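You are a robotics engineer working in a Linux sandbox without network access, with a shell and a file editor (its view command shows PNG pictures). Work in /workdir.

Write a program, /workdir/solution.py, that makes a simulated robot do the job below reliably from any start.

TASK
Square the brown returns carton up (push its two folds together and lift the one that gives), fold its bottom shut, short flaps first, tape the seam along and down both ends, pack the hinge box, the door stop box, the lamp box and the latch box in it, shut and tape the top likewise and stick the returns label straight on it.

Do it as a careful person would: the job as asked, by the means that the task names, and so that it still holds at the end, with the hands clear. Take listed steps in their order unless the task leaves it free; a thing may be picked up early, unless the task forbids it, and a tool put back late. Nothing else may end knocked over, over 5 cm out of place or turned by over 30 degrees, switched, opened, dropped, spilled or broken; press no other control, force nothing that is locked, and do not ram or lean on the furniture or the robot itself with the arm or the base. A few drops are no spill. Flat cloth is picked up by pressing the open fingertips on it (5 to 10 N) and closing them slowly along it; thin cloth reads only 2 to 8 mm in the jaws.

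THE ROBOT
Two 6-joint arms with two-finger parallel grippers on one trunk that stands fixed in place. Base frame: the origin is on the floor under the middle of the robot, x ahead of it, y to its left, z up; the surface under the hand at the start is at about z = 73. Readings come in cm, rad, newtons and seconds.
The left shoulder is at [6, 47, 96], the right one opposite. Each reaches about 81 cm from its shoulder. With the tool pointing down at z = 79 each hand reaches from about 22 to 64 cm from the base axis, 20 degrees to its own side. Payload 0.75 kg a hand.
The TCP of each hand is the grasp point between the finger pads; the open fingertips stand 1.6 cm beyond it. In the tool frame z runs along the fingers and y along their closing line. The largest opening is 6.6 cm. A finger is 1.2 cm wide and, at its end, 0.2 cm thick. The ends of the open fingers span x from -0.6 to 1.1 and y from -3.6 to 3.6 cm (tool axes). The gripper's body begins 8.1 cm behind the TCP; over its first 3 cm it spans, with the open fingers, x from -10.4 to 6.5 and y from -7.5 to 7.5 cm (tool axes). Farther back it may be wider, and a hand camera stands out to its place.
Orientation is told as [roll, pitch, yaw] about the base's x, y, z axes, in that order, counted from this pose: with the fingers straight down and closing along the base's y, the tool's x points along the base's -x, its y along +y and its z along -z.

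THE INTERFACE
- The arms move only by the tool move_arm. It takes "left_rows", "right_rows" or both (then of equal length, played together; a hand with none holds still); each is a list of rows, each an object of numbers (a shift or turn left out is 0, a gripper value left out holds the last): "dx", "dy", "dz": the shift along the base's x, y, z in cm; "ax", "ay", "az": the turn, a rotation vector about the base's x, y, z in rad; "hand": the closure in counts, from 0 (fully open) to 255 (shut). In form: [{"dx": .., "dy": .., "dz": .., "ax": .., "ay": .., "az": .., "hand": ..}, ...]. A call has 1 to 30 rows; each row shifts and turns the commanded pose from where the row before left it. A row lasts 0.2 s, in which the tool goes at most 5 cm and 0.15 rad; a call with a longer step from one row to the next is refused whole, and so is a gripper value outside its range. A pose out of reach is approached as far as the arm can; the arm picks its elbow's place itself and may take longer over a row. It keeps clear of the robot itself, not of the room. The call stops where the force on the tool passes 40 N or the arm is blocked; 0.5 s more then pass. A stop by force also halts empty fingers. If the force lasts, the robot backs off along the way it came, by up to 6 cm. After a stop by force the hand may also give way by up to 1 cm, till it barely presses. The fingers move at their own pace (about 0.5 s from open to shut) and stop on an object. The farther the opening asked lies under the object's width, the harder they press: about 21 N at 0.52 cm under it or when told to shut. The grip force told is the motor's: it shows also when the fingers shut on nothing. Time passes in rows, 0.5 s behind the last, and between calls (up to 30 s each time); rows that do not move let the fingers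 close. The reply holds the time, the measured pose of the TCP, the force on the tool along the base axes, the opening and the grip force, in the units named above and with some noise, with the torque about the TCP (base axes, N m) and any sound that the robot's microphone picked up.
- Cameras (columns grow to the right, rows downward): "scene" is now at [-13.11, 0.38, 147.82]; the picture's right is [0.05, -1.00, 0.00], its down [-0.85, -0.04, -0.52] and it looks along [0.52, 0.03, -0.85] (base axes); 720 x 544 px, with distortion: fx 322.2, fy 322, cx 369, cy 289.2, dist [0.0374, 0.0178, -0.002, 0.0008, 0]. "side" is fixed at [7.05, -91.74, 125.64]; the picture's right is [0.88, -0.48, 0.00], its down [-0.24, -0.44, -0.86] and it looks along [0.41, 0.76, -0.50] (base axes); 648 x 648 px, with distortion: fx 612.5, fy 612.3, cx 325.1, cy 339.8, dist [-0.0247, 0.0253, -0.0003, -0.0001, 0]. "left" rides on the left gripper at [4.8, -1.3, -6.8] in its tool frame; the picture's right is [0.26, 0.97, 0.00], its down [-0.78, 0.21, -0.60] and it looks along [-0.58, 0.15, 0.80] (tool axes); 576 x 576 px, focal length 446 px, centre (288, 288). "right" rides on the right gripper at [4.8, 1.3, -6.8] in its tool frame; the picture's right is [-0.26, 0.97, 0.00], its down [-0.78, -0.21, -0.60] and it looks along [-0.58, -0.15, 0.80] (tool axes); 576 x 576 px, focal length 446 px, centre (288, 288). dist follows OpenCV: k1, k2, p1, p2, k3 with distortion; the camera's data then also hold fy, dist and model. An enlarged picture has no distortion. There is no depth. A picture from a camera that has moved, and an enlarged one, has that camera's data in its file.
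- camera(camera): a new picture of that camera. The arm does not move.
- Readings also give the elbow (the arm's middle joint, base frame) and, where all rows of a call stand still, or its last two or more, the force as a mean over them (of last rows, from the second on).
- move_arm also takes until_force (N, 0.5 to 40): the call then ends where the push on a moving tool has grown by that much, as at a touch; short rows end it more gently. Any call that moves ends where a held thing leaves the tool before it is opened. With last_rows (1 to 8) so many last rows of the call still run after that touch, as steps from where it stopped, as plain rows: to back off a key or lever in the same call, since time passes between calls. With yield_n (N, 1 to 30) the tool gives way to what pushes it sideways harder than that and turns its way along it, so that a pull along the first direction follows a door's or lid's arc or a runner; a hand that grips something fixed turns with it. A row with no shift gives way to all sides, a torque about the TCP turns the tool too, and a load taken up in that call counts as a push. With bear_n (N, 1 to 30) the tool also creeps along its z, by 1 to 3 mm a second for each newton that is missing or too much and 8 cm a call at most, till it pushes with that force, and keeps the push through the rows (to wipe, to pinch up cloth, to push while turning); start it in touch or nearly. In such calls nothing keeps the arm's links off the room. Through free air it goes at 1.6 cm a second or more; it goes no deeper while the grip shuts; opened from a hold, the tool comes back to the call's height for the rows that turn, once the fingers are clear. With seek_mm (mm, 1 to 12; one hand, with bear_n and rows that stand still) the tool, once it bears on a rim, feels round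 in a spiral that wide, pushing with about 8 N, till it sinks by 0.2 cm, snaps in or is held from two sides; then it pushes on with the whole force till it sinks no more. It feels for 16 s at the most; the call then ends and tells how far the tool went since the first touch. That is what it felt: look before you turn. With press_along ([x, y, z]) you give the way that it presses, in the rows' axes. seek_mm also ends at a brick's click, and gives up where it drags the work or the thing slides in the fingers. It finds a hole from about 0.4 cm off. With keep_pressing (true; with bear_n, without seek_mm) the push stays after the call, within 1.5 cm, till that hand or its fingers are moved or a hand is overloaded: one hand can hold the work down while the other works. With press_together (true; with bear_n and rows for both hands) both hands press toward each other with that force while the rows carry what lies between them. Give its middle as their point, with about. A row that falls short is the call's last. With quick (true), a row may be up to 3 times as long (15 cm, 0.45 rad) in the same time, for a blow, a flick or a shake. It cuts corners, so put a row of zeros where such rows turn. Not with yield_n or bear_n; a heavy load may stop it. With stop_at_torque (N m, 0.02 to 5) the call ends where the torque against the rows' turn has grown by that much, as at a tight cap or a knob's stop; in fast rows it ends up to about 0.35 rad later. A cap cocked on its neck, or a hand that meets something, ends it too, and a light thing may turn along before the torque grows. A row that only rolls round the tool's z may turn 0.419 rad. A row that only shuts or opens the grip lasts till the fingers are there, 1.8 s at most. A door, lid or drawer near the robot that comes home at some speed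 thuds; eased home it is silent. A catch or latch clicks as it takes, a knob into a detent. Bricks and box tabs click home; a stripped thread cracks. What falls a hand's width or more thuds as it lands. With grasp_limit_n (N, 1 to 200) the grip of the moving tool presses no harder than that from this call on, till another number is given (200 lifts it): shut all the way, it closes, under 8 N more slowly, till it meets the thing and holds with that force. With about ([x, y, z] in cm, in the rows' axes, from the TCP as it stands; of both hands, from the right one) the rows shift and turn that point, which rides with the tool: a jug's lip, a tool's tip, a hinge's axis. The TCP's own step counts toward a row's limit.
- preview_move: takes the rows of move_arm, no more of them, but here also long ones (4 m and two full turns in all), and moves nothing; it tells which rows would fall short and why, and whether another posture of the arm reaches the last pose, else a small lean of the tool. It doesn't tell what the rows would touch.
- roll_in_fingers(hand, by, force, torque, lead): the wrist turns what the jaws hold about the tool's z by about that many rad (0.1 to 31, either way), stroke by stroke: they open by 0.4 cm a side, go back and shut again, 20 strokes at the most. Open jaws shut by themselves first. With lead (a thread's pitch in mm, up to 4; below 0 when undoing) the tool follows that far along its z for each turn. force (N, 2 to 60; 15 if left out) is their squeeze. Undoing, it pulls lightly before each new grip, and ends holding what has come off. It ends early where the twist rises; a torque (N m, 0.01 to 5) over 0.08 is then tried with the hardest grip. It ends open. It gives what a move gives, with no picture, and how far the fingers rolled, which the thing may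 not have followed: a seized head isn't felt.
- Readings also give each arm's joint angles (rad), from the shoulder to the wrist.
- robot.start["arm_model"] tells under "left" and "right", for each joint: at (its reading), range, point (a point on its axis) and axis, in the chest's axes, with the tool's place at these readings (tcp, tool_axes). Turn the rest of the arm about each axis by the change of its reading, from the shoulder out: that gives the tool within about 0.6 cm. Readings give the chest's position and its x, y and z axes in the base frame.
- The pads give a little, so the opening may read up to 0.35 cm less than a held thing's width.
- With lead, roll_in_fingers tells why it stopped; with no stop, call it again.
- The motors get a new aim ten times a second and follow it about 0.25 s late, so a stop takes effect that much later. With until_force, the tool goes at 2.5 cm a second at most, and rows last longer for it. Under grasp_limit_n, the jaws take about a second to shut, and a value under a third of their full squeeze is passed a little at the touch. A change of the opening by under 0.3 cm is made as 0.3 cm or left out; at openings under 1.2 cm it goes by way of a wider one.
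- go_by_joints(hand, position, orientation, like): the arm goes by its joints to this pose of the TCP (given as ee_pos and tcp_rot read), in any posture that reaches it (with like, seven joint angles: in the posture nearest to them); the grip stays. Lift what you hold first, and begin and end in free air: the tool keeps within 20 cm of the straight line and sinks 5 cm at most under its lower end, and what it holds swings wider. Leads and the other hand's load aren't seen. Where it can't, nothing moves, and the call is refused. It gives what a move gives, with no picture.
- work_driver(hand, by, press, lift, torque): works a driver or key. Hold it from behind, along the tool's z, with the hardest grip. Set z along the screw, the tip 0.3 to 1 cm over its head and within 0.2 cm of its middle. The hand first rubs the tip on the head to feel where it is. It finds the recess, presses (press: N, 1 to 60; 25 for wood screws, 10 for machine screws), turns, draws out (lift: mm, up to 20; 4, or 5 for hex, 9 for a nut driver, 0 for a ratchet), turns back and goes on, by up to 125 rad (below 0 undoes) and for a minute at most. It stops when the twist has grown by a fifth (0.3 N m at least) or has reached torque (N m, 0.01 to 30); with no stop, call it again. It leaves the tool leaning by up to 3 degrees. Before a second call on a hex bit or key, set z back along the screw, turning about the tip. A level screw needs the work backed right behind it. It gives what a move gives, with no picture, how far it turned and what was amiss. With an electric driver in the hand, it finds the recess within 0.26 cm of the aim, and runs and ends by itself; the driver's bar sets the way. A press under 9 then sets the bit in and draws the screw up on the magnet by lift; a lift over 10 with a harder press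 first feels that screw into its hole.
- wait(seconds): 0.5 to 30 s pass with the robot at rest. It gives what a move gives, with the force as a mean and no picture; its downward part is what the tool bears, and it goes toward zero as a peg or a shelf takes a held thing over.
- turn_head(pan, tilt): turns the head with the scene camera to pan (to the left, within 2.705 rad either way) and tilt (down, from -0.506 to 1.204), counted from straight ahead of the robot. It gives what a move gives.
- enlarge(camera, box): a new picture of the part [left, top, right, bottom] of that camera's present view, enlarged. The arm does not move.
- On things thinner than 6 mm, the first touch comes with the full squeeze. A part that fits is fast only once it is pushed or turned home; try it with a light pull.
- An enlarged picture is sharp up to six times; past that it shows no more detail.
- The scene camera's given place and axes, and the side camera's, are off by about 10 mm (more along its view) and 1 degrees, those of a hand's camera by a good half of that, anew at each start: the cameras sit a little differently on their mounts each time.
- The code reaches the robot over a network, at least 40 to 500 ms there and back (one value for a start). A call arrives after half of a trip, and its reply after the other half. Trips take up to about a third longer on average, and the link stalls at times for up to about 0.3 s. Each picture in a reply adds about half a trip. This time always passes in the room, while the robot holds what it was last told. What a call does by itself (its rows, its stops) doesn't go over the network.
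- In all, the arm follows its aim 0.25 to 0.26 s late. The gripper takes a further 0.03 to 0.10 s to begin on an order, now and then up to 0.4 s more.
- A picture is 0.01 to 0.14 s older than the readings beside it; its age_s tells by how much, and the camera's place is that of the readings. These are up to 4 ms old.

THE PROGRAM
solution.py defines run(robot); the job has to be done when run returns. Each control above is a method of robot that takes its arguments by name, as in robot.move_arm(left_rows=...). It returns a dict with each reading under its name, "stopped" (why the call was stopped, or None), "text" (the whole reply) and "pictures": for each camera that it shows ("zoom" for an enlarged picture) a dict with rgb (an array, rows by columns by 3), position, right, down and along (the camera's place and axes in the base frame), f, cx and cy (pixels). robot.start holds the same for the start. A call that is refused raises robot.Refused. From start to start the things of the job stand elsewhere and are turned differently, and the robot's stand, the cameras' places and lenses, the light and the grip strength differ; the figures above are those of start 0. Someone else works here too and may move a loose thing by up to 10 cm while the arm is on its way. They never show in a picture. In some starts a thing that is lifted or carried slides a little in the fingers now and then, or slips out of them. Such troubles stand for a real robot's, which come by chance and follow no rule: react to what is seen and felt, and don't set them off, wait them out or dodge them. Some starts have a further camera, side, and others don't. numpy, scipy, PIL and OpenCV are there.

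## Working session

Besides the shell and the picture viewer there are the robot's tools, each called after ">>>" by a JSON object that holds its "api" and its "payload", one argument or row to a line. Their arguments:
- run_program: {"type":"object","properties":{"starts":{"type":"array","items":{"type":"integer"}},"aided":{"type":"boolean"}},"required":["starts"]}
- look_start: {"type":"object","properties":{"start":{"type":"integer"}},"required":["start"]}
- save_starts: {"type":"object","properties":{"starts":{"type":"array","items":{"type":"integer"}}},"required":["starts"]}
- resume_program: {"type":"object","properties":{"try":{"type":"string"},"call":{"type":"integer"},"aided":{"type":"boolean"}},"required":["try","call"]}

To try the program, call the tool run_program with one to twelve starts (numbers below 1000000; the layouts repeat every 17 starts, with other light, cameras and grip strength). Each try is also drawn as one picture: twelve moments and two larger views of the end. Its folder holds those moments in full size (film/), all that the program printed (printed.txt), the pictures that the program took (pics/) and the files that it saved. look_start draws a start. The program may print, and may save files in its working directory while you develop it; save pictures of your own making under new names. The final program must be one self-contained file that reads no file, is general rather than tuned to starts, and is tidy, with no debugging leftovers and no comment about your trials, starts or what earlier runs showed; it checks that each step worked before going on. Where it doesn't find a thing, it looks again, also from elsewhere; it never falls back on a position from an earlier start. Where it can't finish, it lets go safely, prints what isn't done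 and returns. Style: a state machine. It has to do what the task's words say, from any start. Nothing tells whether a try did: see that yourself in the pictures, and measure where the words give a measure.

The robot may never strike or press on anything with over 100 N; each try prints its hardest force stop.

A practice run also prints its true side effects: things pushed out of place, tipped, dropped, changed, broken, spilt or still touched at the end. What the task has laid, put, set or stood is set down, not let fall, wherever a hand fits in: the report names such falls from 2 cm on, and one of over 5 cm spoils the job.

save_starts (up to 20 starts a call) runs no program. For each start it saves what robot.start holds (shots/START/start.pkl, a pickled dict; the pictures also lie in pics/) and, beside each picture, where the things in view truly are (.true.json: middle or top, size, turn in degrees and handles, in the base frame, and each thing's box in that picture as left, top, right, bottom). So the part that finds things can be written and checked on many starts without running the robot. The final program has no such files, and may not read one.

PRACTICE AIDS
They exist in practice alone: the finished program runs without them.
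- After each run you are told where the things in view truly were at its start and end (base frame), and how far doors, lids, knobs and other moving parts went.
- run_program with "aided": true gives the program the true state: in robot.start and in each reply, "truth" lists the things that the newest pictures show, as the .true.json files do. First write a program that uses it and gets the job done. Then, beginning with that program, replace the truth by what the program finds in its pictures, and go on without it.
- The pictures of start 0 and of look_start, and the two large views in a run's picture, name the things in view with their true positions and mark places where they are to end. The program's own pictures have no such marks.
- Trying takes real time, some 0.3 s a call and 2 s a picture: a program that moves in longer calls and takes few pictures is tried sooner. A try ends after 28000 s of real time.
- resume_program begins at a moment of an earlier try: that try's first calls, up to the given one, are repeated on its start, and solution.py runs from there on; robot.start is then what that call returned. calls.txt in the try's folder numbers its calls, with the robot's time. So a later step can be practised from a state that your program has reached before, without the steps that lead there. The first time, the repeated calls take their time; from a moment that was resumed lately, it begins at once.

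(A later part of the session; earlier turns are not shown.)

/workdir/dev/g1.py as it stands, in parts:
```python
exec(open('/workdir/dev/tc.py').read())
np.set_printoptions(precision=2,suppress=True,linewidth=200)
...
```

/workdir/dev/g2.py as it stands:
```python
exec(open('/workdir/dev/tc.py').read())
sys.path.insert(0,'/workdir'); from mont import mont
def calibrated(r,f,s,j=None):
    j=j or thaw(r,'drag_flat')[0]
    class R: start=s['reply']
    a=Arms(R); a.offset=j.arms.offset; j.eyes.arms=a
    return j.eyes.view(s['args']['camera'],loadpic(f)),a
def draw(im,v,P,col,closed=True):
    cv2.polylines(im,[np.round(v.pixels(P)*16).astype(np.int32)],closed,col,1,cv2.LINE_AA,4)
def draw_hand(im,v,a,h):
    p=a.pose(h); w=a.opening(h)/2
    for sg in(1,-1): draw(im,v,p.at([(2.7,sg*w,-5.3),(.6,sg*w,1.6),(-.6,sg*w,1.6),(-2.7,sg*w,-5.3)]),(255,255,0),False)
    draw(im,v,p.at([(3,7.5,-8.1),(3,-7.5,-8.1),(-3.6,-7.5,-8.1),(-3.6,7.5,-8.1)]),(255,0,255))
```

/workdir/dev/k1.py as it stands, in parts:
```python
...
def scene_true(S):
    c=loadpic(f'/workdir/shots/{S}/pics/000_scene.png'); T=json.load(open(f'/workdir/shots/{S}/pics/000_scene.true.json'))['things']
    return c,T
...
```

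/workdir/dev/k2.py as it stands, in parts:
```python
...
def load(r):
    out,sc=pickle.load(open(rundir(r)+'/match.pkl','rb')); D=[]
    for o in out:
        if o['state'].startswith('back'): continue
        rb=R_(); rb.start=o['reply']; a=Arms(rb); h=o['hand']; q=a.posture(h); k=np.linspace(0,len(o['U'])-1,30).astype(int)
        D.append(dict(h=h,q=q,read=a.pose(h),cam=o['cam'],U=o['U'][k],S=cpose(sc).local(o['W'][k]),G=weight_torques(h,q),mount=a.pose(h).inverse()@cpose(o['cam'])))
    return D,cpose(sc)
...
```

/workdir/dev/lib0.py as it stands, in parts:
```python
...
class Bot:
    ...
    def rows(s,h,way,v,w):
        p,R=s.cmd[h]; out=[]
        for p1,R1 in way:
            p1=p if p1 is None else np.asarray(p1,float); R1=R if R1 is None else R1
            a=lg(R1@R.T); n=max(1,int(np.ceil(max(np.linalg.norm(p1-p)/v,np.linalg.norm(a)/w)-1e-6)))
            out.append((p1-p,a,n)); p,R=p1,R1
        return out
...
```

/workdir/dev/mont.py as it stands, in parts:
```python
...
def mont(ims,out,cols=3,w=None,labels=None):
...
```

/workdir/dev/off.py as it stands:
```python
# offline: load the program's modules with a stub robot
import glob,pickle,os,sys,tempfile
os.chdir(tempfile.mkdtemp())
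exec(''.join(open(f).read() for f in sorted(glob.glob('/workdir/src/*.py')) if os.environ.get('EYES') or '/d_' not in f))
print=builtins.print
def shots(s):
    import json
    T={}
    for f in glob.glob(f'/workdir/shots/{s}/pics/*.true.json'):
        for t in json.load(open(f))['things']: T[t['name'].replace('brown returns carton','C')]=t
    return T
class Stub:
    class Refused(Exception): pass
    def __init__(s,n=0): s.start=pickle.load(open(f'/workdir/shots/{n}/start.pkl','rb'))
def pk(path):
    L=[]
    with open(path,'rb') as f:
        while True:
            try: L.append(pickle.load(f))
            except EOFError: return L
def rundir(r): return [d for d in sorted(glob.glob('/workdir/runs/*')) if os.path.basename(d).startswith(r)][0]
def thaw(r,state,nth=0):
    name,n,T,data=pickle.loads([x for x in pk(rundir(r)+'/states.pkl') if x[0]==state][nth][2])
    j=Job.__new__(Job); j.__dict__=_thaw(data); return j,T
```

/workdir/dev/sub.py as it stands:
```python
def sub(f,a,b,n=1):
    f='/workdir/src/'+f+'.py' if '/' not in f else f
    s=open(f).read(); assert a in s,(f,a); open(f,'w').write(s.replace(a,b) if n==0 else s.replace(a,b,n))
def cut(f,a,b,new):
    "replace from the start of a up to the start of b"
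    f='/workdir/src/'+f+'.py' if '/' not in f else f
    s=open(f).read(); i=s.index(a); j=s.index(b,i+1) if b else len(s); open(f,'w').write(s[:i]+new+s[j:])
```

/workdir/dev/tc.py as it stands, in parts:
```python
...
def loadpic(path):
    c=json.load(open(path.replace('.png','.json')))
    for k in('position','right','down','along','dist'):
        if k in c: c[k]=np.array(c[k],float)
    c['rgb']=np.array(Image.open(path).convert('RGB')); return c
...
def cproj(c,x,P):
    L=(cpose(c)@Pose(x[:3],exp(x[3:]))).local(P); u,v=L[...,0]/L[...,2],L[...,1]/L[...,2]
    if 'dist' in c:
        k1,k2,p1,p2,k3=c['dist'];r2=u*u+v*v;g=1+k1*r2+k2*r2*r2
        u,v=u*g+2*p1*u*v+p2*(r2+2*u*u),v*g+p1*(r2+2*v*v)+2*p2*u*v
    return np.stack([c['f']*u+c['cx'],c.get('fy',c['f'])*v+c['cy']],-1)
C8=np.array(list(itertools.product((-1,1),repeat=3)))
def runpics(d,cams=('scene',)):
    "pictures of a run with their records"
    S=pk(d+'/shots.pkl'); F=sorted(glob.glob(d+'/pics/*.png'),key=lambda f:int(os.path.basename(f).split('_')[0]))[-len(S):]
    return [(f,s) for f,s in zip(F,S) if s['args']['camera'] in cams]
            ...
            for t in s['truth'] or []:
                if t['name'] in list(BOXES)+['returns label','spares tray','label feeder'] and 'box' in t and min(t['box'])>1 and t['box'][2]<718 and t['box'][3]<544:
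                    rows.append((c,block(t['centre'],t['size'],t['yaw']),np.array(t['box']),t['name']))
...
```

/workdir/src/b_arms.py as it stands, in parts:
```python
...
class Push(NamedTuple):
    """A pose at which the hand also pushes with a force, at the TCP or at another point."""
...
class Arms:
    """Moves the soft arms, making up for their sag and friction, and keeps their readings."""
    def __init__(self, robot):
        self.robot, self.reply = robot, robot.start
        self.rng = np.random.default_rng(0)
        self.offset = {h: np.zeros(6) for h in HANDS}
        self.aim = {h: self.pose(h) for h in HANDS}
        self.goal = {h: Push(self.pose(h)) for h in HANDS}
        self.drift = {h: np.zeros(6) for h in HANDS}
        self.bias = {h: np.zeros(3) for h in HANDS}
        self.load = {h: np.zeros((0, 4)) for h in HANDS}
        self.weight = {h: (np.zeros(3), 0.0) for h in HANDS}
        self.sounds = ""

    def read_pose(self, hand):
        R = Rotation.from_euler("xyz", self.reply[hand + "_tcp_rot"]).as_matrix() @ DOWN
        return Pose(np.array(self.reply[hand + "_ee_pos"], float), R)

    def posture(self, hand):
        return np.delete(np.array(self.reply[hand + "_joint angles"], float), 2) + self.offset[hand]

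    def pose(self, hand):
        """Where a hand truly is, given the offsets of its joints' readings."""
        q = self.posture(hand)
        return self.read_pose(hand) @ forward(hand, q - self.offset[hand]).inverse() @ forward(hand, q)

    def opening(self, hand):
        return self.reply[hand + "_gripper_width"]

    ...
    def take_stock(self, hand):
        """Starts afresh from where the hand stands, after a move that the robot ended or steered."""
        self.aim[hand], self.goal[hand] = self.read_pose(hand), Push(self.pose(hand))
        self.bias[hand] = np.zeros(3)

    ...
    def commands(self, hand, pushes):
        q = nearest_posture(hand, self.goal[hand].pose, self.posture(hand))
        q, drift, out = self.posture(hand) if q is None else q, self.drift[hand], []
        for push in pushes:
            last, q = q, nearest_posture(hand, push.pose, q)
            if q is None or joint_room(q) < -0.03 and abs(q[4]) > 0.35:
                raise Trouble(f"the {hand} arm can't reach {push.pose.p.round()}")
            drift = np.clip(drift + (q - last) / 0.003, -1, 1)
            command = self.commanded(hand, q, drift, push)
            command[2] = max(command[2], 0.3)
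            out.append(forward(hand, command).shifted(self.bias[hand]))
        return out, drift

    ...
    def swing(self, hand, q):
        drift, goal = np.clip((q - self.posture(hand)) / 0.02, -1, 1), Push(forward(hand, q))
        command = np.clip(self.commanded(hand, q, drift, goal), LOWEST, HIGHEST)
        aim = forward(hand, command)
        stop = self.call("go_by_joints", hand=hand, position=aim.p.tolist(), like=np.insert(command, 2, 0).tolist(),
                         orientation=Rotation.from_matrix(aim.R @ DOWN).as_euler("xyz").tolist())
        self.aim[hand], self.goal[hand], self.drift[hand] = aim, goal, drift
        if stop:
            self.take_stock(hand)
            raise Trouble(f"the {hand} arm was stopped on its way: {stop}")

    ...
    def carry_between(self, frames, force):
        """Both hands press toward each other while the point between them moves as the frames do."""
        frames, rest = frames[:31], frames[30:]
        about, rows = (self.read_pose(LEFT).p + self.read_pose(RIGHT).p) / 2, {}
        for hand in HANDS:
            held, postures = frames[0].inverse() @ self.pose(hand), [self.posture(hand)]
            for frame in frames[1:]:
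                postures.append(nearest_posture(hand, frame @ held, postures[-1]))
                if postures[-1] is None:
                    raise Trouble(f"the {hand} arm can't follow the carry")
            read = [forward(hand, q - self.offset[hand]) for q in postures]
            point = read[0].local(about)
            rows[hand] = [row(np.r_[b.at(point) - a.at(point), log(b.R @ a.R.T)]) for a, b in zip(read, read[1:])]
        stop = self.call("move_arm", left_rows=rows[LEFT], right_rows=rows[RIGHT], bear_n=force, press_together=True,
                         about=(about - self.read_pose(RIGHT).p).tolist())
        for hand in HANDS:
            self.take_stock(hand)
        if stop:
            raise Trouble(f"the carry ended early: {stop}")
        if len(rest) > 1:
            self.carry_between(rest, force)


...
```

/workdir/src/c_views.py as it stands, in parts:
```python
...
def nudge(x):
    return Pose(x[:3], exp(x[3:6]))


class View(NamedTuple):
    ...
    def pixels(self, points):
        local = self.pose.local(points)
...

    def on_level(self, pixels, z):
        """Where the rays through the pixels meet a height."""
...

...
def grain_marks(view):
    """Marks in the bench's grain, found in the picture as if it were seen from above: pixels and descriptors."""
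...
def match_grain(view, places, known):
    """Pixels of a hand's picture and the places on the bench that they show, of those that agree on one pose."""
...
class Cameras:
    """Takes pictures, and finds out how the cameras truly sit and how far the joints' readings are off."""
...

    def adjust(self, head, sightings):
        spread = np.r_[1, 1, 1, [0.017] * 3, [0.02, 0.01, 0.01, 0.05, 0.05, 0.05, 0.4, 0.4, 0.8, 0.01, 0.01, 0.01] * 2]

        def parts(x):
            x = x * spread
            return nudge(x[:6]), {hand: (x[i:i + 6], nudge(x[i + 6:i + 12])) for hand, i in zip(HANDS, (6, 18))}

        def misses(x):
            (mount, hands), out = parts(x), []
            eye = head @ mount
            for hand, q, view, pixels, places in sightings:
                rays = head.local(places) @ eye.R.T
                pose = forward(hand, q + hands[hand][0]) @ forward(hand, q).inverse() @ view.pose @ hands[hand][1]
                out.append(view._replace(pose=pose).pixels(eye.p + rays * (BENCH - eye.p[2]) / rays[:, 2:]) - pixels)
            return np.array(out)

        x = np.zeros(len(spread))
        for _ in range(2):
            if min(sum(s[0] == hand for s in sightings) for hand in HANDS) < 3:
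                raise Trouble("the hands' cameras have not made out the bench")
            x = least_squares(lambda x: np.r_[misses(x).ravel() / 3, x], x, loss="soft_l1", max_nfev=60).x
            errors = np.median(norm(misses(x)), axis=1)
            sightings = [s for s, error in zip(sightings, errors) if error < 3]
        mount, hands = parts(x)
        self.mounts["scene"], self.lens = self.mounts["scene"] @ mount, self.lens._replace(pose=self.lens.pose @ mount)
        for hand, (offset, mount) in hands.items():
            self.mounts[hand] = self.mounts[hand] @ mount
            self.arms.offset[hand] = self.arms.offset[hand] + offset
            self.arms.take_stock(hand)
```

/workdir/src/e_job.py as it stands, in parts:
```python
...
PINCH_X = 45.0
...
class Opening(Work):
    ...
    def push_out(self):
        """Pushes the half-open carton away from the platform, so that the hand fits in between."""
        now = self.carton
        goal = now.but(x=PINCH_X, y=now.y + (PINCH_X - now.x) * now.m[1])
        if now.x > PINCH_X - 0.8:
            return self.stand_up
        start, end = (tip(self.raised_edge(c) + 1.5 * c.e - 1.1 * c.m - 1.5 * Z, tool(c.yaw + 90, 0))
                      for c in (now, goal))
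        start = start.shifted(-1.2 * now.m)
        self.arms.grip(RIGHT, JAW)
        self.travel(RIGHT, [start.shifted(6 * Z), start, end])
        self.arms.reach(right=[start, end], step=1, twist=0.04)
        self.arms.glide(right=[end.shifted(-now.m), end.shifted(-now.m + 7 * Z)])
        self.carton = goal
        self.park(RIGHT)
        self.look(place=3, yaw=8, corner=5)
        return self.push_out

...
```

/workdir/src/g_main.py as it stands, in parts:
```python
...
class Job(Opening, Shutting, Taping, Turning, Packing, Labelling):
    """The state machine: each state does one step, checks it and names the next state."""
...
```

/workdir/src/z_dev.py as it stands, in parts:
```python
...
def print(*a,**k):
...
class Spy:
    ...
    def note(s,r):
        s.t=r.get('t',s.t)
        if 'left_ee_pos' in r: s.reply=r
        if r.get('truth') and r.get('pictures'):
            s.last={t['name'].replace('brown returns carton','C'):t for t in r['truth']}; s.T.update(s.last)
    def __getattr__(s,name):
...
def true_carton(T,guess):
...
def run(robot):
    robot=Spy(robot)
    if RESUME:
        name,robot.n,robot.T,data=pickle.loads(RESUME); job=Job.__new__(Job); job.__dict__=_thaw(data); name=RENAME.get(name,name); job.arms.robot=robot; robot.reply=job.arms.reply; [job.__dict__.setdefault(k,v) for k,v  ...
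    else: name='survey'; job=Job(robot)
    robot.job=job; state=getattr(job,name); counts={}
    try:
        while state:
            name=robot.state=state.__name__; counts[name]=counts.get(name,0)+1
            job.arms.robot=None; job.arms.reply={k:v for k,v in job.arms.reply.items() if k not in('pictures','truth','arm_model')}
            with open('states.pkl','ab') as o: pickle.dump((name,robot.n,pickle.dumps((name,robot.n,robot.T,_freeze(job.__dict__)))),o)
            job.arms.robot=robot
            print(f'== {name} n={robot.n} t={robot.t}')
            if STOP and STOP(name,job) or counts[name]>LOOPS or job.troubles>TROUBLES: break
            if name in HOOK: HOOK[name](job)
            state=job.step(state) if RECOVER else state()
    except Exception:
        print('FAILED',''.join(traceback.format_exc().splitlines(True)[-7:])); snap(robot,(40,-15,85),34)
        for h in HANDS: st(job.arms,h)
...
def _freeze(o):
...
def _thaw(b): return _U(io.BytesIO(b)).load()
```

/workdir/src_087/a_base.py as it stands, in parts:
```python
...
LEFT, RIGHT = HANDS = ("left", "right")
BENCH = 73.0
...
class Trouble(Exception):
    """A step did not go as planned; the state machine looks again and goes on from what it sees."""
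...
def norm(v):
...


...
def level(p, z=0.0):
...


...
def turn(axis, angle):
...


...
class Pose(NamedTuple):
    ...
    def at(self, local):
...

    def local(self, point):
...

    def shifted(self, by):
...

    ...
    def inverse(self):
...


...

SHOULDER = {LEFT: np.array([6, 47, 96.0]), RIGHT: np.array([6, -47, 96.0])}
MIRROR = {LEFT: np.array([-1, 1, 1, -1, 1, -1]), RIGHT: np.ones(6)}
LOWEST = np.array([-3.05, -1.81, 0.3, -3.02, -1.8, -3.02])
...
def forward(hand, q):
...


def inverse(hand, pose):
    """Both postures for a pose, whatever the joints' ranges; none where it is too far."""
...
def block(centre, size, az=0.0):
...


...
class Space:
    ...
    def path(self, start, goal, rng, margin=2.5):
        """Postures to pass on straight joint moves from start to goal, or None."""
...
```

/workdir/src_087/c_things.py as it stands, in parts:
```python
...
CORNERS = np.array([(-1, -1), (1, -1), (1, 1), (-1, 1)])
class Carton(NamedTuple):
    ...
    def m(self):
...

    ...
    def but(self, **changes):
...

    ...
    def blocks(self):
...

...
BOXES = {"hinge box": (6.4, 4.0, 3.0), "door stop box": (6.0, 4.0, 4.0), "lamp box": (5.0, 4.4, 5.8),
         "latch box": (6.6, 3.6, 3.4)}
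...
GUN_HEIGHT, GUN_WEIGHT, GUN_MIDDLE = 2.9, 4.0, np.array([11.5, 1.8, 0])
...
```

```bash
cd /workdir; cat > dev/k4.py <<'E'
exec(open('/workdir/dev/g2.py').read())
np.set_printoptions(precision=2)
def sightings_of(r):
    cache=f'/tmp/sight_{r}.pkl'
    if os.path.exists(cache): return _thaw(open(cache,'rb').read())
    P=[(f,s) for f,s in runpics(rundir(r),('scene','left','right')) if s['state']=='survey']
    def view(f,s):
        class R: start=s['reply']
        a=Arms(R); return Cameras(a).view(s['args']['camera'],loadpic(f)),a
    tiles=[view(f,s)[0] for f,s in P if s['call']=='enlarge'][:8]
    marks=[grain_marks(t) for t in tiles]
    places=np.concatenate([t.on_level(p,BENCH) for t,(p,_) in zip(tiles,marks)])
    _,once=np.unique((places[:,:2]/0.3).round(),axis=0,return_index=True)
    places,known=places[once],np.concatenate([d for _,d in marks])[once]; out=[]
    for f,s in P:
        h=s['args']['camera']
        if h in HANDS:
            v,a=view(f,s); m=match_grain(v,places,known)
            if m: out.append((h,a.posture(h),v._replace(rgb=None),*m))
    open(cache,'wb').write(_freeze((tiles[0].pose,out))); return tiles[0].pose,out
def true_mount(n):
    f=glob.glob(f'/workdir/shots/{n}/pics/*scene.png')[0]; c=loadpic(f); rows=[]
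    for t in json.load(open(f.replace('.png','.true.json')))['things']:
        if t['name'] in list(BOXES)+['returns label','spares tray']: rows.append((block(t['centre'],t['size'],t['yaw']),np.array(t['box'])))
    def res(x):
        return np.array([np.r_[uv.min(0),uv.max(0)]-box for b,box in rows for uv in [cproj(c,x,b.pose.at(C8*b.half))]])
    return res
def fit(head,S,joint=(0.02,0.01,0.01,0.05,0.05,0.05),base=1e-6,brot=1e-6,tool_=1e-6):
    spread=np.r_[1,1,1,[0.017]*3,[*joint,0.4,0.4,0.8,0.01,0.01,0.01,*[base]*3,*[brot]*3]*2]
    def misses(x):
        x=x*spread; eye=head@nudge(x[:6]); out=[]
        for h,q,view,px,pl in S:
            y=x[6:24] if h==LEFT else x[24:]
            rays=head.local(pl)@eye.R.T; B=Pose(SHOULDER[h],np.eye(3))
            pose=B@nudge(y[12:])@B.inverse()@forward(h,q+y[:6])@forward(h,q).inverse()@view.pose@nudge(y[6:12])
            out.append(view._replace(pose=pose).pixels(eye.p+rays*(BENCH-eye.p[2])/rays[:,2:])-px)
        return np.array(out)
    x=least_squares(lambda x:np.r_[misses(x).ravel()/1.,x],np.zeros(42),loss='soft_l1',max_nfev=100).x
    return x*spread,np.sqrt(np.mean(np.minimum(norm(misses(x)),3)**2))
E
cat > /tmp/x.py <<'E'
exec(open('/workdir/dev/k4.py').read())
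for n in (11,9,10,5):
    head,S=sightings_of(f'096_start{n}'); res=true_mount(n); print('start',n,len(S))
    for k in (dict(),dict(joint=[.05]*6),dict(base=1.5),dict(base=1.5,brot=.02)):
        x,e=fit(head,S,**k); print(' ',k,f'rms {e:.2f} vs truth',res(x[:6]).mean(0)[:2],'cam',x[:3],np.degrees(x[3:6]))
        for y in (x[6:24],x[24:]): print('      q',np.degrees(y[:6]).round(1),'m',y[6:9].round(1),np.degrees(y[9:12]).round(1),'b',y[12:15].round(1),np.degrees(y[15:]).round(1))
E
time python3 /tmp/x.py
```

```text
start 11 12
  {} rms 1.11 vs truth [ 1.57 -2.97] cam [ 0.39  0.14 -0.21] [ 0.34 -1.3  -1.3 ]
      q [-1.5  0.2  0.   0.8  3.7 -1.5] m [ 0.5  0.1 -0.5] [ 0.4 -0.6  0. ] b [-0.  0.  0.] [ 0. -0. -0.]
      q [ 0.9 -0.2  0.4  0.9 -3.1 -0.4] m [ 0.1 -0.3  0.1] [-0.4  0.   0. ] b [ 0. -0.  0.] [-0. -0.  0.]
  {'joint': [0.05, 0.05, 0.05, 0.05, 0.05, 0.05]} rms 1.11 vs truth [ 1.57 -2.97] cam [ 0.39  0.14 -0.21] [ 0.34 -1.3  -1.3 ]
      q [-1.5  0.2  0.   0.8  3.7 -1.5] m [ 0.5  0.1 -0.5] [ 0.4 -0.6  0. ] b [-0.  0.  0.] [ 0. -0.  0.]
      q [ 0.9 -0.2  0.4  0.9 -3.1 -0.4] m [ 0.1 -0.3  0.1] [-0.4  0.   0. ] b [ 0. -0.  0.] [-0. -0.  0.]
  {'base': 1.5} rms 0.97 vs truth [-0.1  -0.96] cam [ 0.01 -0.17 -0.34] [ 0.2  -0.54 -0.44]
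      q [-0.2  0.4 -0.1  0.9  3.6 -1.6] m [ 0.5  0.1 -0.4] [ 0.5 -0.5 -0.1] b [1.1 0.1 0.2] [ 0. -0. -0.]
      q [-0.3  0.1  0.2  1.  -3.1 -0.5] m [ 0.1 -0.3  0.2] [-0.5 -0.  -0. ] b [-0.9 -0.1  0.3] [-0. -0.  0.]
  {'base': 1.5, 'brot': 0.02} rms 0.90 vs truth [-0.23 -0.33] cam [ 0.02  0.01 -0.19] [ 0.4  -0.59 -0.41]
      q [-0.1  0.1 -0.   1.   3.6 -1.7] m [ 0.5  0.1 -0.4] [ 0.5 -0.5 -0.2] b [1.3 0.1 0.1] [ 0.2 -0.2  0.1]
      q [-0.1  0.3  0.2  1.  -3.1 -0.5] m [ 0.1 -0.3  0.1] [-0.5 -0.  -0. ] b [-0.8 -0.1  0. ] [ 0.1 -0.4 -0.1]
start 9 12
  {} rms 0.98 vs truth [-1.03  0.98] cam [-1.39 -0.28  1.6 ] [-0.53  0.55  1.67]
      q [ 1.3  0.3 -0.2 -1.  -3.   2.1] m [-0.1 -0.3 -0.1] [ 0.3  0.2 -0.2] b [0. 0. 0.] [ 0. -0.  0.]
      q [-1.7 -0.4  0.3  2.1  1.5 -0.6] m [ 0.   0.  -1.2] [0.3 0.2 0.2] b [ 0. -0.  0.] [-0. -0. -0.]
  {'joint': [0.05, 0.05, 0.05, 0.05, 0.05, 0.05]} rms 0.98 vs truth [-1.03  0.98] cam [-1.39 -0.28  1.6 ] [-0.53  0.55  1.67]
      q [ 1.3  0.3 -0.2 -1.  -3.   2.1] m [-0.1 -0.3 -0.1] [ 0.3  0.2 -0.2] b [0. 0. 0.] [ 0. -0. -0.]
      q [-1.7 -0.4  0.3  2.1  1.5 -0.6] m [ 0.   0.  -1.2] [0.3 0.2 0.2] b [-0. -0.  0.] [-0. -0. -0.]
  {'base': 1.5} rms 0.89 vs truth [-0.47 -2.14] cam [-0.41  0.1   1.05] [-0.63 -0.32  0.61]
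      q [-0.   0.4 -0.3 -1.  -3.   2.2] m [-0.1 -0.4  0. ] [ 0.3  0.1 -0.1] b [-2.  -0.3  0.2] [ 0. -0. -0.]
      q [-0.3 -0.3  0.2  2.1  1.4 -0.4] m [ 0.   0.  -1.1] [0.3 0.2 0.1] b [ 0.2 -0.4  0.1] [ 0. -0. -0.]
  {'base': 1.5, 'brot': 0.02} rms 0.83 vs truth [-0.65 -1.55] cam [-0.42  0.22  1.29] [-0.48 -0.31  0.69]
      q [ 0.   0.6 -0.4 -0.9 -3.   2.3] m [-0.  -0.3 -0. ] [ 0.3  0.1 -0.1] b [-1.8 -0.3  0.1] [ 0.  -0.4 -0. ]
      q [-0.2  0.   0.1  2.1  1.5 -0.4] m [ 0.  -0.  -1.2] [0.3 0.2 0.1] b [ 0.3 -0.5 -0.1] [ 0.2 -0.2 -0.2]
start 10 12
  {} rms 1.34 vs truth [2.03 0.91] cam [-0.04 -0.26 -0.07] [-0.77 -0.6  -1.16]
      q [-1.5 -0.3 -0.1  2.2  2.1  2.7] m [ 0.  -0.4 -0.5] [0.6 0.2 0.1] b [-0.  0. -0.] [-0.  0. -0.]
      q [-0.3 -0.2  0.1  3.  -2.6 -1.2] m [ 0.5  0.7 -0.1] [0.2 0.  0.1] b [ 0. -0. -0.] [-0.  0. -0.]
  {'joint': [0.05, 0.05, 0.05, 0.05, 0.05, 0.05]} rms 1.34 vs truth [2.03 0.91] cam [-0.04 -0.26 -0.08] [-0.77 -0.6  -1.17]
      q [-1.5 -0.3 -0.1  2.2  2.1  2.7] m [ 0.  -0.4 -0.5] [0.6 0.2 0.1] b [-0.  0. -0.] [-0.  0. -0.]
      q [-0.3 -0.2  0.1  3.  -2.6 -1.2] m [ 0.5  0.7 -0.1] [0.2 0.  0.1] b [ 0. -0. -0.] [-0.  0. -0.]
  {'base': 1.5} rms 1.06 vs truth [-0.01  0.37] cam [-0.06 -0.17 -0.23] [-0.81 -0.2  -0.6 ]
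      q [-0.5 -0.5 -0.1  2.3  2.1  2.7] m [ 0.1 -0.3 -0.5] [ 0.8  0.2 -0.1] b [ 0.6  0.2 -0.2] [-0.  0. -0.]
      q [-0.7 -0.2 -0.1  3.  -2.6 -0.8] m [ 0.5  0.7 -0.1] [ 0.3  0.1 -0. ] b [-0.6 -0.4 -0.1] [ 0.  0. -0.]
  {'base': 1.5, 'brot': 0.02} rms 0.91 vs truth [-0.27 -0.16] cam [-0.12 -0.39 -0.36] [-1.04 -0.11 -0.65]
      q [-0.3 -0.3 -0.1  2.1  2.1  2.8] m [ 0.1 -0.4 -0.5] [0.7 0.2 0. ] b [ 0.5  0.2 -0. ] [-0.3  0.4  0.3]
      q [-0.4 -0.2 -0.1  3.  -2.6 -0.9] m [ 0.5  0.7 -0.1] [0.3 0.1 0. ] b [-0.8 -0.5  0.1] [ 0.   0.3 -0.4]
start 5 12
  {} rms 1.15 vs truth [ 1.86 -3.32] cam [-0.48  0.12 -0.89] [ 0.14 -0.85 -0.31]
      q [ 0.8  0.5  0.  -5.3  3.4  5.9] m [-0.  -0.4 -0.4] [-0.2  0.2 -0.1] b [0. 0. 0.] [ 0. -0. -0.]
      q [ 0.6  0.  -0.1  0.9 -0.4 -0.3] m [ 0.5  0.1 -0.9] [-0.1 -0.5 -0.2] b [-0. -0.  0.] [-0. -0. -0.]
  {'joint': [0.05, 0.05, 0.05, 0.05, 0.05, 0.05]} rms 1.15 vs truth [ 1.86 -3.32] cam [-0.48  0.12 -0.89] [ 0.13 -0.85 -0.31]
      q [ 0.8  0.5  0.  -5.3  3.4  5.9] m [-0.  -0.4 -0.4] [-0.2  0.2 -0.1] b [-0.  0.  0.] [ 0. -0.  0.]
      q [ 0.6  0.  -0.1  0.9 -0.4 -0.3] m [ 0.5  0.1 -0.9] [-0.1 -0.4 -0.2] b [-0. -0.  0.] [-0. -0. -0.]
  {'base': 1.5} rms 1.10 vs truth [ 0.13 -2.38] cam [-0.28 -0.21 -0.83] [ 0.07 -0.69 -0.22]
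      q [ 1.1  0.5  0.  -5.3  3.4  6. ] m [ 0.  -0.4 -0.4] [-0.2  0.2 -0.1] b [ 0.4 -0.3  0.1] [ 0. -0. -0.]
      q [ 0.4  0.3 -0.2  0.9 -0.4 -0.2] m [ 0.5 -0.  -0.9] [-0.1 -0.4 -0.4] b [ 0.  -0.4  0.2] [-0. -0.  0.]
  {'base': 1.5, 'brot': 0.02} rms 0.97 vs truth [ 0.61 -1.49] cam [-0.16  0.02 -0.69] [ 0.32 -0.86 -0.06]
      q [ 0.6 -0.   0.1 -5.2  3.4  6. ] m [ 0.  -0.3 -0.3] [-0.   0.2 -0. ] b [ 0.6 -0.3  0. ] [ 0.7 -0.2 -0.6]
      q [ 0.2 -0.  -0.1  0.9 -0.4 -0.2] m [ 0.5  0.  -0.9] [-0.1 -0.4 -0.4] b [ 0.2 -0.2 -0. ] [-0.1 -0.1  0.2]
real	0m28.803s
user	0m48.499s
sys	0m1.019s
```

```bash
cd /workdir; python3 - <<'E'
s=open('dev/k4.py').read()
s=s.replace("tool_=1e-6)","extra=lambda x:[])").replace("np.r_[misses(x).ravel()/1.,x]","np.r_[misses(x).ravel()/1.5,x,extra(x*spread)]")
open('dev/k4.py','w').write(s)
E
cat > /tmp/x.py <<'E'
exec(open('/workdir/dev/k4.py').read())
np.set_printoptions(precision=1)
for n in (11,9,10,5,4,7,12,13):
    head,S=sightings_of(f'096_start{n}'); res=true_mount(n)
    x,e=fit(head,S,joint=(0.008,0.008,0.008,0.05,0.05,0.05),base=1.5,brot=.003,extra=lambda x:res(x[:6]).ravel()/.4); print(n,f'rms {e:.2f} vs truth',res(x[:6]).mean(0)[:2],'cam',x[:3],np.degrees(x[3:6]))
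    for h,y in zip(HANDS,(x[6:24],x[24:])):
        q0=np.delete(np.array(Stub(n).start[h+'_joint angles']),2); q1=np.array([0,.2,1.7,0,1.24,0])
        print('      q',np.degrees(y[:6]),'b',y[12:15],np.degrees(y[15:]),'start',forward(h,q0).p-forward(h,q0+y[:6]).p,'ahead',forward(h,q1).p-forward(h,q1+y[:6]).p)
E
time python3 /tmp/x.py
```

```text
11 rms 0.91 vs truth [-0.  -0.5] cam [ 0.1 -0.1 -0.2] [ 0.3 -0.7 -0.5]
      q [-0.3  0.1 -0.   1.   3.6 -1.8] b [1.2 0.1 0.2] [ 0.2 -0.1  0. ] start [ 0.7 -1.   0. ] ahead [1.3 0.1 0. ]
      q [-0.1  0.1  0.2  1.  -3.1 -0.5] b [-0.6 -0.1  0.1] [ 0.  -0.2 -0. ] start [-0.7 -0.8  0.2] ahead [-1.  -0.3  0.2]
9 rms 0.83 vs truth [-0.1 -0.3] cam [-0.8 -0.1  1.5] [-0.5 -0.2  0.8]
      q [ 0.2  0.5 -0.4 -0.9 -3.   2.3] b [-1.2 -0.1  0.1] [ 0.1 -0.3 -0. ] start [-1.   0.7  0.1] ahead [-1.2 -0.1  0.1]
      q [-0.5 -0.2  0.2  2.1  1.4 -0.4] b [ 0.6 -0.2 -0. ] [ 0.1 -0.1 -0. ] start [ 0.6  0.3 -0.1] ahead [ 0.6 -0.4 -0.1]
10 rms 0.92 vs truth [-0.1 -0.2] cam [-0.1 -0.3 -0.4] [-1.  -0.1 -0.7]
      q [-0.6 -0.4 -0.1  2.2  2.1  2.8] b [ 0.5  0.2 -0. ] [-0.3  0.4  0.1] start [ 0.7 -0.4 -0.3] ahead [ 0.7  0.3 -0.3]
      q [-0.7 -0.2 -0.1  3.  -2.6 -0.9] b [-0.8 -0.4  0.1] [ 0.   0.2 -0.1] start [ 0.  -1.1 -0.2] ahead [-1.  -0.5 -0.2]
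5 rms 0.97 vs truth [-0.2 -0.9] cam [ 0.1 -0.2 -0.6] [ 0.3 -0.9 -0.1]
      q [ 1.   0.   0.1 -5.2  3.4  6. ] b [ 0.7 -0.5  0.1] [ 0.6 -0.2 -0.1] start [-0.1 -1.6 -0.1] ahead [ 1.2 -1.1 -0. ]
      q [ 0.3 -0.  -0.1  0.9 -0.4 -0.2] b [ 0.4 -0.5 -0. ] [-0.1 -0.1  0. ] start [ 0.2 -0.5 -0.1] ahead [-0.2 -0.5 -0.1]
4 rms 0.81 vs truth [-0.2 -0.2] cam [-0.5  0.5  1. ] [ 0.9 -1.5  0.2]
      q [-0.6 -0.6 -0.1  1.2  1.3  1.3] b [ 0.1 -0.1 -0.1] [-0.2  0.6  0.1] start [ 0.3 -0.4 -0.6] ahead [ 0.4 -0.  -0.5]
      q [-1.3  0.   0.1  4.9 -1.1 -0.8] b [-0.3 -0.5  0.1] [ 0.1 -0.2 -0.1] start [ 0.2 -0.8 -0. ] ahead [-0.4 -0.7 -0. ]
7 rms 0.76 vs truth [-1.1 -0.2] cam [0.1 1.4 2.1] [-0.5 -0.  -1. ]
      q [-0.8 -0.  -0.2  2.5  0.3 -2.4] b [-0.1  0.1 -0. ] [-0.2  0.1  0.1] start [ 0.1  0.  -0.2] ahead [-0.   0.2 -0.1]
      q [ 0.1 -0.   0.1 -0.3 -2.4  0.1] b [-0.6 -0.1  0. ] [-0. -0.  0.] start [-0.7 -0.3  0. ] ahead [-0.8  0.   0. ]
12 rms 1.75 vs truth [-0.3 -0.3] cam [0.2 0.4 1. ] [-0.2  1.2 -0.3]
      q [ 1.3 -2.1  2.2 -1.1  0.4  3.3] b [ 2.  -0.7 -0.3] [ 0.6  0.3 -0.1] start [ 1.2 -0.5 -0.6] ahead [ 1.2  0.5 -0.3]
      q [ 0.7  0.  -0.1 -2.2 -1.9  1.2] b [-0.7  0.2 -0. ] [0.1 0.3 0.1] start [-0.7 -0.2 -0.1] ahead [-0.7  0.2 -0.1]
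13 rms 0.87 vs truth [-0.6 -0.1] cam [-0.3  0.5 -2. ] [ 0.8  1.6 -0. ]
      q [ 0.3  0.1 -0.3 -1.4 -0.3 -1.8] b [-0.3  0.  -0.1] [-0.   0.1 -0. ] start [-0.4  0.  -0.1] ahead [-0.3 -0.2 -0.1]
      q [-0.  -0.2 -0.   0.7  1.3  0.7] b [ 0.6 -0.2 -0.1] [-0.  0. -0.] start [ 0.5  0.2 -0.2] ahead [ 0.4 -0.2 -0.2]
real	0m20.930s
user	0m33.329s
sys	0m0.953s
```

```bash
cd /workdir
cat > /tmp/e.py <<'E'
exec(open('/workdir/dev/sub.py').read())
sub('a_base','''SHOULDER = {LEFT: np.array([6, 47, 96.0]), RIGHT: np.array([6, -47, 96.0])}
''','''SHOULDER_AS_TOLD = {LEFT: np.array([6, 47, 96.0]), RIGHT: np.array([6, -47, 96.0])}
SHOULDER = dict(SHOULDER_AS_TOLD)
''')
sub('b_arms','''        self.offset = {h: np.zeros(6) for h in HANDS}
        self.aim = {h: self.pose(h) for h in HANDS}
        self.goal = {h: Push(self.pose(h)) for h in HANDS}
        self.drift = {h: np.zeros(6) for h in HANDS}
        self.bias = {h: np.zeros(3) for h in HANDS}
''','''        self.offset, self.shift, self.aim, self.goal, self.bias = {}, {}, {}, {}, {}
        for hand in HANDS:
            self.correct(hand, np.zeros(6), np.zeros(3))
        self.drift = {h: np.zeros(6) for h in HANDS}
''')
sub('b_arms','''    def read_pose(self, hand):''','''    def correct(self, hand, offset, shift):
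        """Notes how far an arm's joints and its shoulder are from where the readings put them."""
        self.offset[hand], self.shift[hand], SHOULDER[hand] = offset, shift, SHOULDER_AS_TOLD[hand] + shift
        self.take_stock(hand)

    def as_read(self, hand, readings):
        """The pose that the robot tells, or has to be told, for these readings of the joints."""
        return forward(hand, readings).shifted(-self.shift[hand])

    def read_pose(self, hand):''')
sub('b_arms','''        """Where a hand truly is, given the offsets of its joints' readings."""
        q = self.posture(hand)
        return self.read_pose(hand) @ forward(hand, q - self.offset[hand]).inverse()''','''        """Where a hand truly is."""
        q = self.posture(hand)
        return self.read_pose(hand) @ self.as_read(hand, q - self.offset[hand]).inverse()''')
sub('b_arms','out.append(forward(hand, command).shifted','out.append(self.as_read(hand, command).shifted')
sub('b_arms','aim = forward(hand, command)','aim = self.as_read(hand, command)')
sub('b_arms','read = [forward(hand, q - self.offset[hand])','read = [self.as_read(hand, q - self.offset[hand])')
cut('c_views','    def adjust(self, head, sightings):',None,'''    def adjust(self, head, sightings):
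        """Fits the cameras' mounts and the arms' errors, which leave a hand in place that points down ahead."""
        spread = np.r_[1, 1, 1, [0.017] * 3, [0.012, 0.006, 0.006, 0.05, 0.05, 0.05, 0.25, 0.25, 0.15,
                                              0.4, 0.4, 0.8, 0.01, 0.01, 0.01] * 2]
        ahead = np.array([0, 0.2, 1.7, 0, 1.24, 0])

        def parts(x):
            x = x * spread
            return nudge(x[:6]), {h: (y[:6], y[6:9] + forward(h, ahead).p - forward(h, ahead + y[:6]).p, nudge(y[9:]))
                                  for h, y in zip(HANDS, np.split(x[6:], 2))}

        def misses(x):
            (mount, hands), out = parts(x), []
            eye = head @ mount
            for hand, q, view, pixels, places in sightings:
                (offset, shift, mount), rays = hands[hand], head.local(places) @ eye.R.T
                pose = forward(hand, q + offset).shifted(shift) @ forward(hand, q).inverse() @ view.pose @ mount
                out.append(view._replace(pose=pose).pixels(eye.p + rays * (BENCH - eye.p[2]) / rays[:, 2:]) - pixels)
            return np.array(out)

        x = np.zeros(len(spread))
        for _ in range(2):
            if min(sum(s[0] == hand for s in sightings) for hand in HANDS) < 3:
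                raise Trouble("the hands' cameras have not made out the bench")
            x = least_squares(lambda x: np.r_[misses(x).ravel() / 2, x], x, loss="soft_l1", max_nfev=60).x
            errors = np.median(norm(misses(x)), axis=1)
            sightings = [s for s, error in zip(sightings, errors) if error < 2.5]
        mount, hands = parts(x)
        self.mounts["scene"], self.lens = self.mounts["scene"] @ mount, self.lens._replace(pose=self.lens.pose @ mount)
        for hand, (offset, shift, mount) in hands.items():
            self.mounts[hand] = self.mounts[hand] @ mount
            self.arms.correct(hand, self.arms.offset[hand] + offset, self.arms.shift[hand] + shift)
''')
sub('z_dev',"[job.__dict__.setdefault(k,v) for k,v in Job(robot).__dict__.items()]","[job.__dict__.setdefault(k,v) for k,v in Job(robot).__dict__.items()]; job.arms.__dict__.setdefault('shift',{h:np.zeros(3) for h in HANDS}); SHOULDER.update({h:SHOULDER_AS_TOLD[h]+job.arms.shift[h] for h in HANDS})")
# 2
sub('e_job','''goal = now.but(x=PINCH_X, y=now.y + (PINCH_X - now.x) * now.m[1])
        if now.x > PINCH_X - 0.8:''','''goal = now.but(x=PINCH_X + 0.5, y=now.y + (PINCH_X - now.x) * now.m[1])
        if now.x > PINCH_X - 1.1:''')
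E
python3 /tmp/e.py
cat > dev/g2.py <<'E'
exec(open('/workdir/dev/tc.py').read())
sys.path.insert(0,'/workdir'); from mont import mont
class Still:
    def __init__(s,reply): s.start=reply
def eyes_of(r):
    "calibrated eyes of a run, worked out anew from its pictures"
    d=rundir(r); cache=d+'/cal.pkl'
    if not os.path.exists(cache):
        P=[(f,s) for f,s in runpics(d,('scene','left','right')) if s['state']=='survey']
        def view(f,s):
            a=Arms(Still(s['reply'])); return Cameras(a).view(s['args']['camera'],loadpic(f)),a
        tiles=[view(f,s)[0] for f,s in P if s['call']=='enlarge'][:8]
        marks=[grain_marks(t) for t in tiles]
        places=np.concatenate([t.on_level(p,BENCH) for t,(p,_) in zip(tiles,marks)])
        _,once=np.unique((places[:,:2]/0.3).round(),axis=0,return_index=True)
        places,known=places[once],np.concatenate([d for _,d in marks])[once]; out=[]
        for f,s in P:
            h=s['args']['camera']
            if h in HANDS:
                v,a=view(f,s); m=match_grain(v,places,known)
                if m: out.append((h,a.posture(h),v._replace(rgb=None),*m))
        c=Cameras(a); c.lens=tiles[0]; c.adjust(tiles[0].pose,out)
        open(cache,'wb').write(_freeze((c.mounts,a.offset,a.shift)))
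    return _thaw(open(cache,'rb').read())
def calibrated(r,f,s,kind=None):
    mounts,offset,shift=eyes_of(r); a=Arms(Still(s['reply']))
    for h in HANDS: a.correct(h,offset[h],shift[h])
    c=(kind or Cameras)(a); c.mounts=mounts
    return c.view(s['args']['camera'],loadpic(f)),a,c
def draw(im,v,P,col,closed=True):
    cv2.polylines(im,[np.round(v.pixels(P)*16).astype(np.int32)],closed,col,1,cv2.LINE_AA,4)
def draw_hand(im,v,a,h):
    p=a.pose(h); w=a.opening(h)/2
    for sg in(1,-1): draw(im,v,p.at([(2.7,sg*w,-5.3),(.6,sg*w,1.6),(-.6,sg*w,1.6),(-2.7,sg*w,-5.3)]),(255,255,0),False)
    draw(im,v,p.at([(3,7.5,-8.1),(3,-7.5,-8.1),(-3.6,-7.5,-8.1),(-3.6,7.5,-8.1)]),(255,0,255))
def draw_carton(im,v,c,col=(0,255,255),up=0):
    for b in c.blocks(): draw(im,v,b.pose.at(np.c_[CORNERS*b.half[:2],np.zeros(4)])+up*Z,col)
def named(s): return {t['name'].replace('brown returns carton','C'):t for t in s['truth'] or []}
E
cat > /tmp/x.py <<'E'
exec(open('/workdir/dev/g2.py').read())
np.set_printoptions(precision=1)
out=[]
for r in ('096_start11','096_start9','096_start10','096_start5','096_start4','096_start7','096_start12','096_start13'):
    j,T0=thaw(r,'drag_flat'); m,o,sh=eyes_of(r); print(r,*[np.degrees(o[h]) for h in HANDS],*sh.values())
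    if len(out)>=12: continue
    P=[(f,s) for f,s in runpics(rundir(r)) if s['call']=='enlarge' and s['state']=='survey'][8:]
    for k,(f,s) in enumerate(P):
        if k not in(0,1,7): continue
        v,a,_=calibrated(r,f,s); im=v.rgb.copy()
        T=dict(T0); T.update(named(s))
        for n,t in T.items():
            if n in list(BOXES)+['returns label','spares tray']:
                b=block(t['centre'],t['size'],t['yaw']); draw(im,v,b.pose.at(np.c_[CORNERS*b.half[:2],[b.half[2]]*4]),(0,255,0))
        t=T['blue tape gun'];G=Pose(level(t['handles'][0],BENCH+GUN_HEIGHT),turn(Z,t['yaw'])); draw(im,v,G.at(np.c_[CORNERS*(6,1),[1.6]*4]),(0,255,0))
        draw_carton(im,v,true_carton(T,j.carton)[0])
        out.append(im)
mont(out,'/workdir/v/a.png',3,520)
E
time python3 /tmp/x.py
```

```text
096_start11 [-0.1  0.3 -0.1  0.9  3.6 -1.8] [-0.4  0.1  0.2  1.  -3.1 -0.5] [1.2 0.2 0.2] [-1.  -0.   0.2]
096_start9 [ 0.1  0.4 -0.3 -1.  -3.   2.3] [-0.4 -0.3  0.2  2.1  1.4 -0.5] [-1.3 -0.2  0.2] [ 0.6 -0.4  0.1]
096_start10 [-0.3 -0.5 -0.1  2.3  2.1  2.7] [-0.9 -0.2 -0.1  3.  -2.6 -0.8] [ 0.6  0.4 -0.2] [-1.  -0.2 -0.1]
096_start5 [ 1.6  0.5  0.  -5.3  3.4  6.1] [-0.1  0.2 -0.2  0.9 -0.4 -0.2] [ 1.1 -0.4  0.1] [-0.2 -0.5  0.2]
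096_start4 [-0.3 -0.4 -0.3  1.4  1.2  1.3] [-1.7 -0.3  0.1  4.9 -1.1 -0.8] [ 0.2  0.1 -0.3] [-0.3 -0.3  0.1]
096_start7 [-0.6 -0.1 -0.2  2.5  0.3 -2.4] [-0.1 -0.1  0.1 -0.4 -2.4  0.2] [ 0.   0.3 -0.1] [-0.8  0.2  0. ]
096_start12 [ 0.4  0.2 -0.1 -1.3  0.6  2.8] [ 0.6  0.  -0.1 -2.2 -1.9  1.2] [ 0.1 -0.1 -0. ] [-0.7  0.3 -0.2]
096_start13 [ 0.4  0.1 -0.4 -1.4 -0.3 -1.7] [-0.1 -0.2 -0.   0.7  1.3  0.7] [-0.3 -0.1 -0.1] [ 0.5 -0.3 -0.2]
real	0m30.562s
user	0m43.260s
sys	0m1.871s
```

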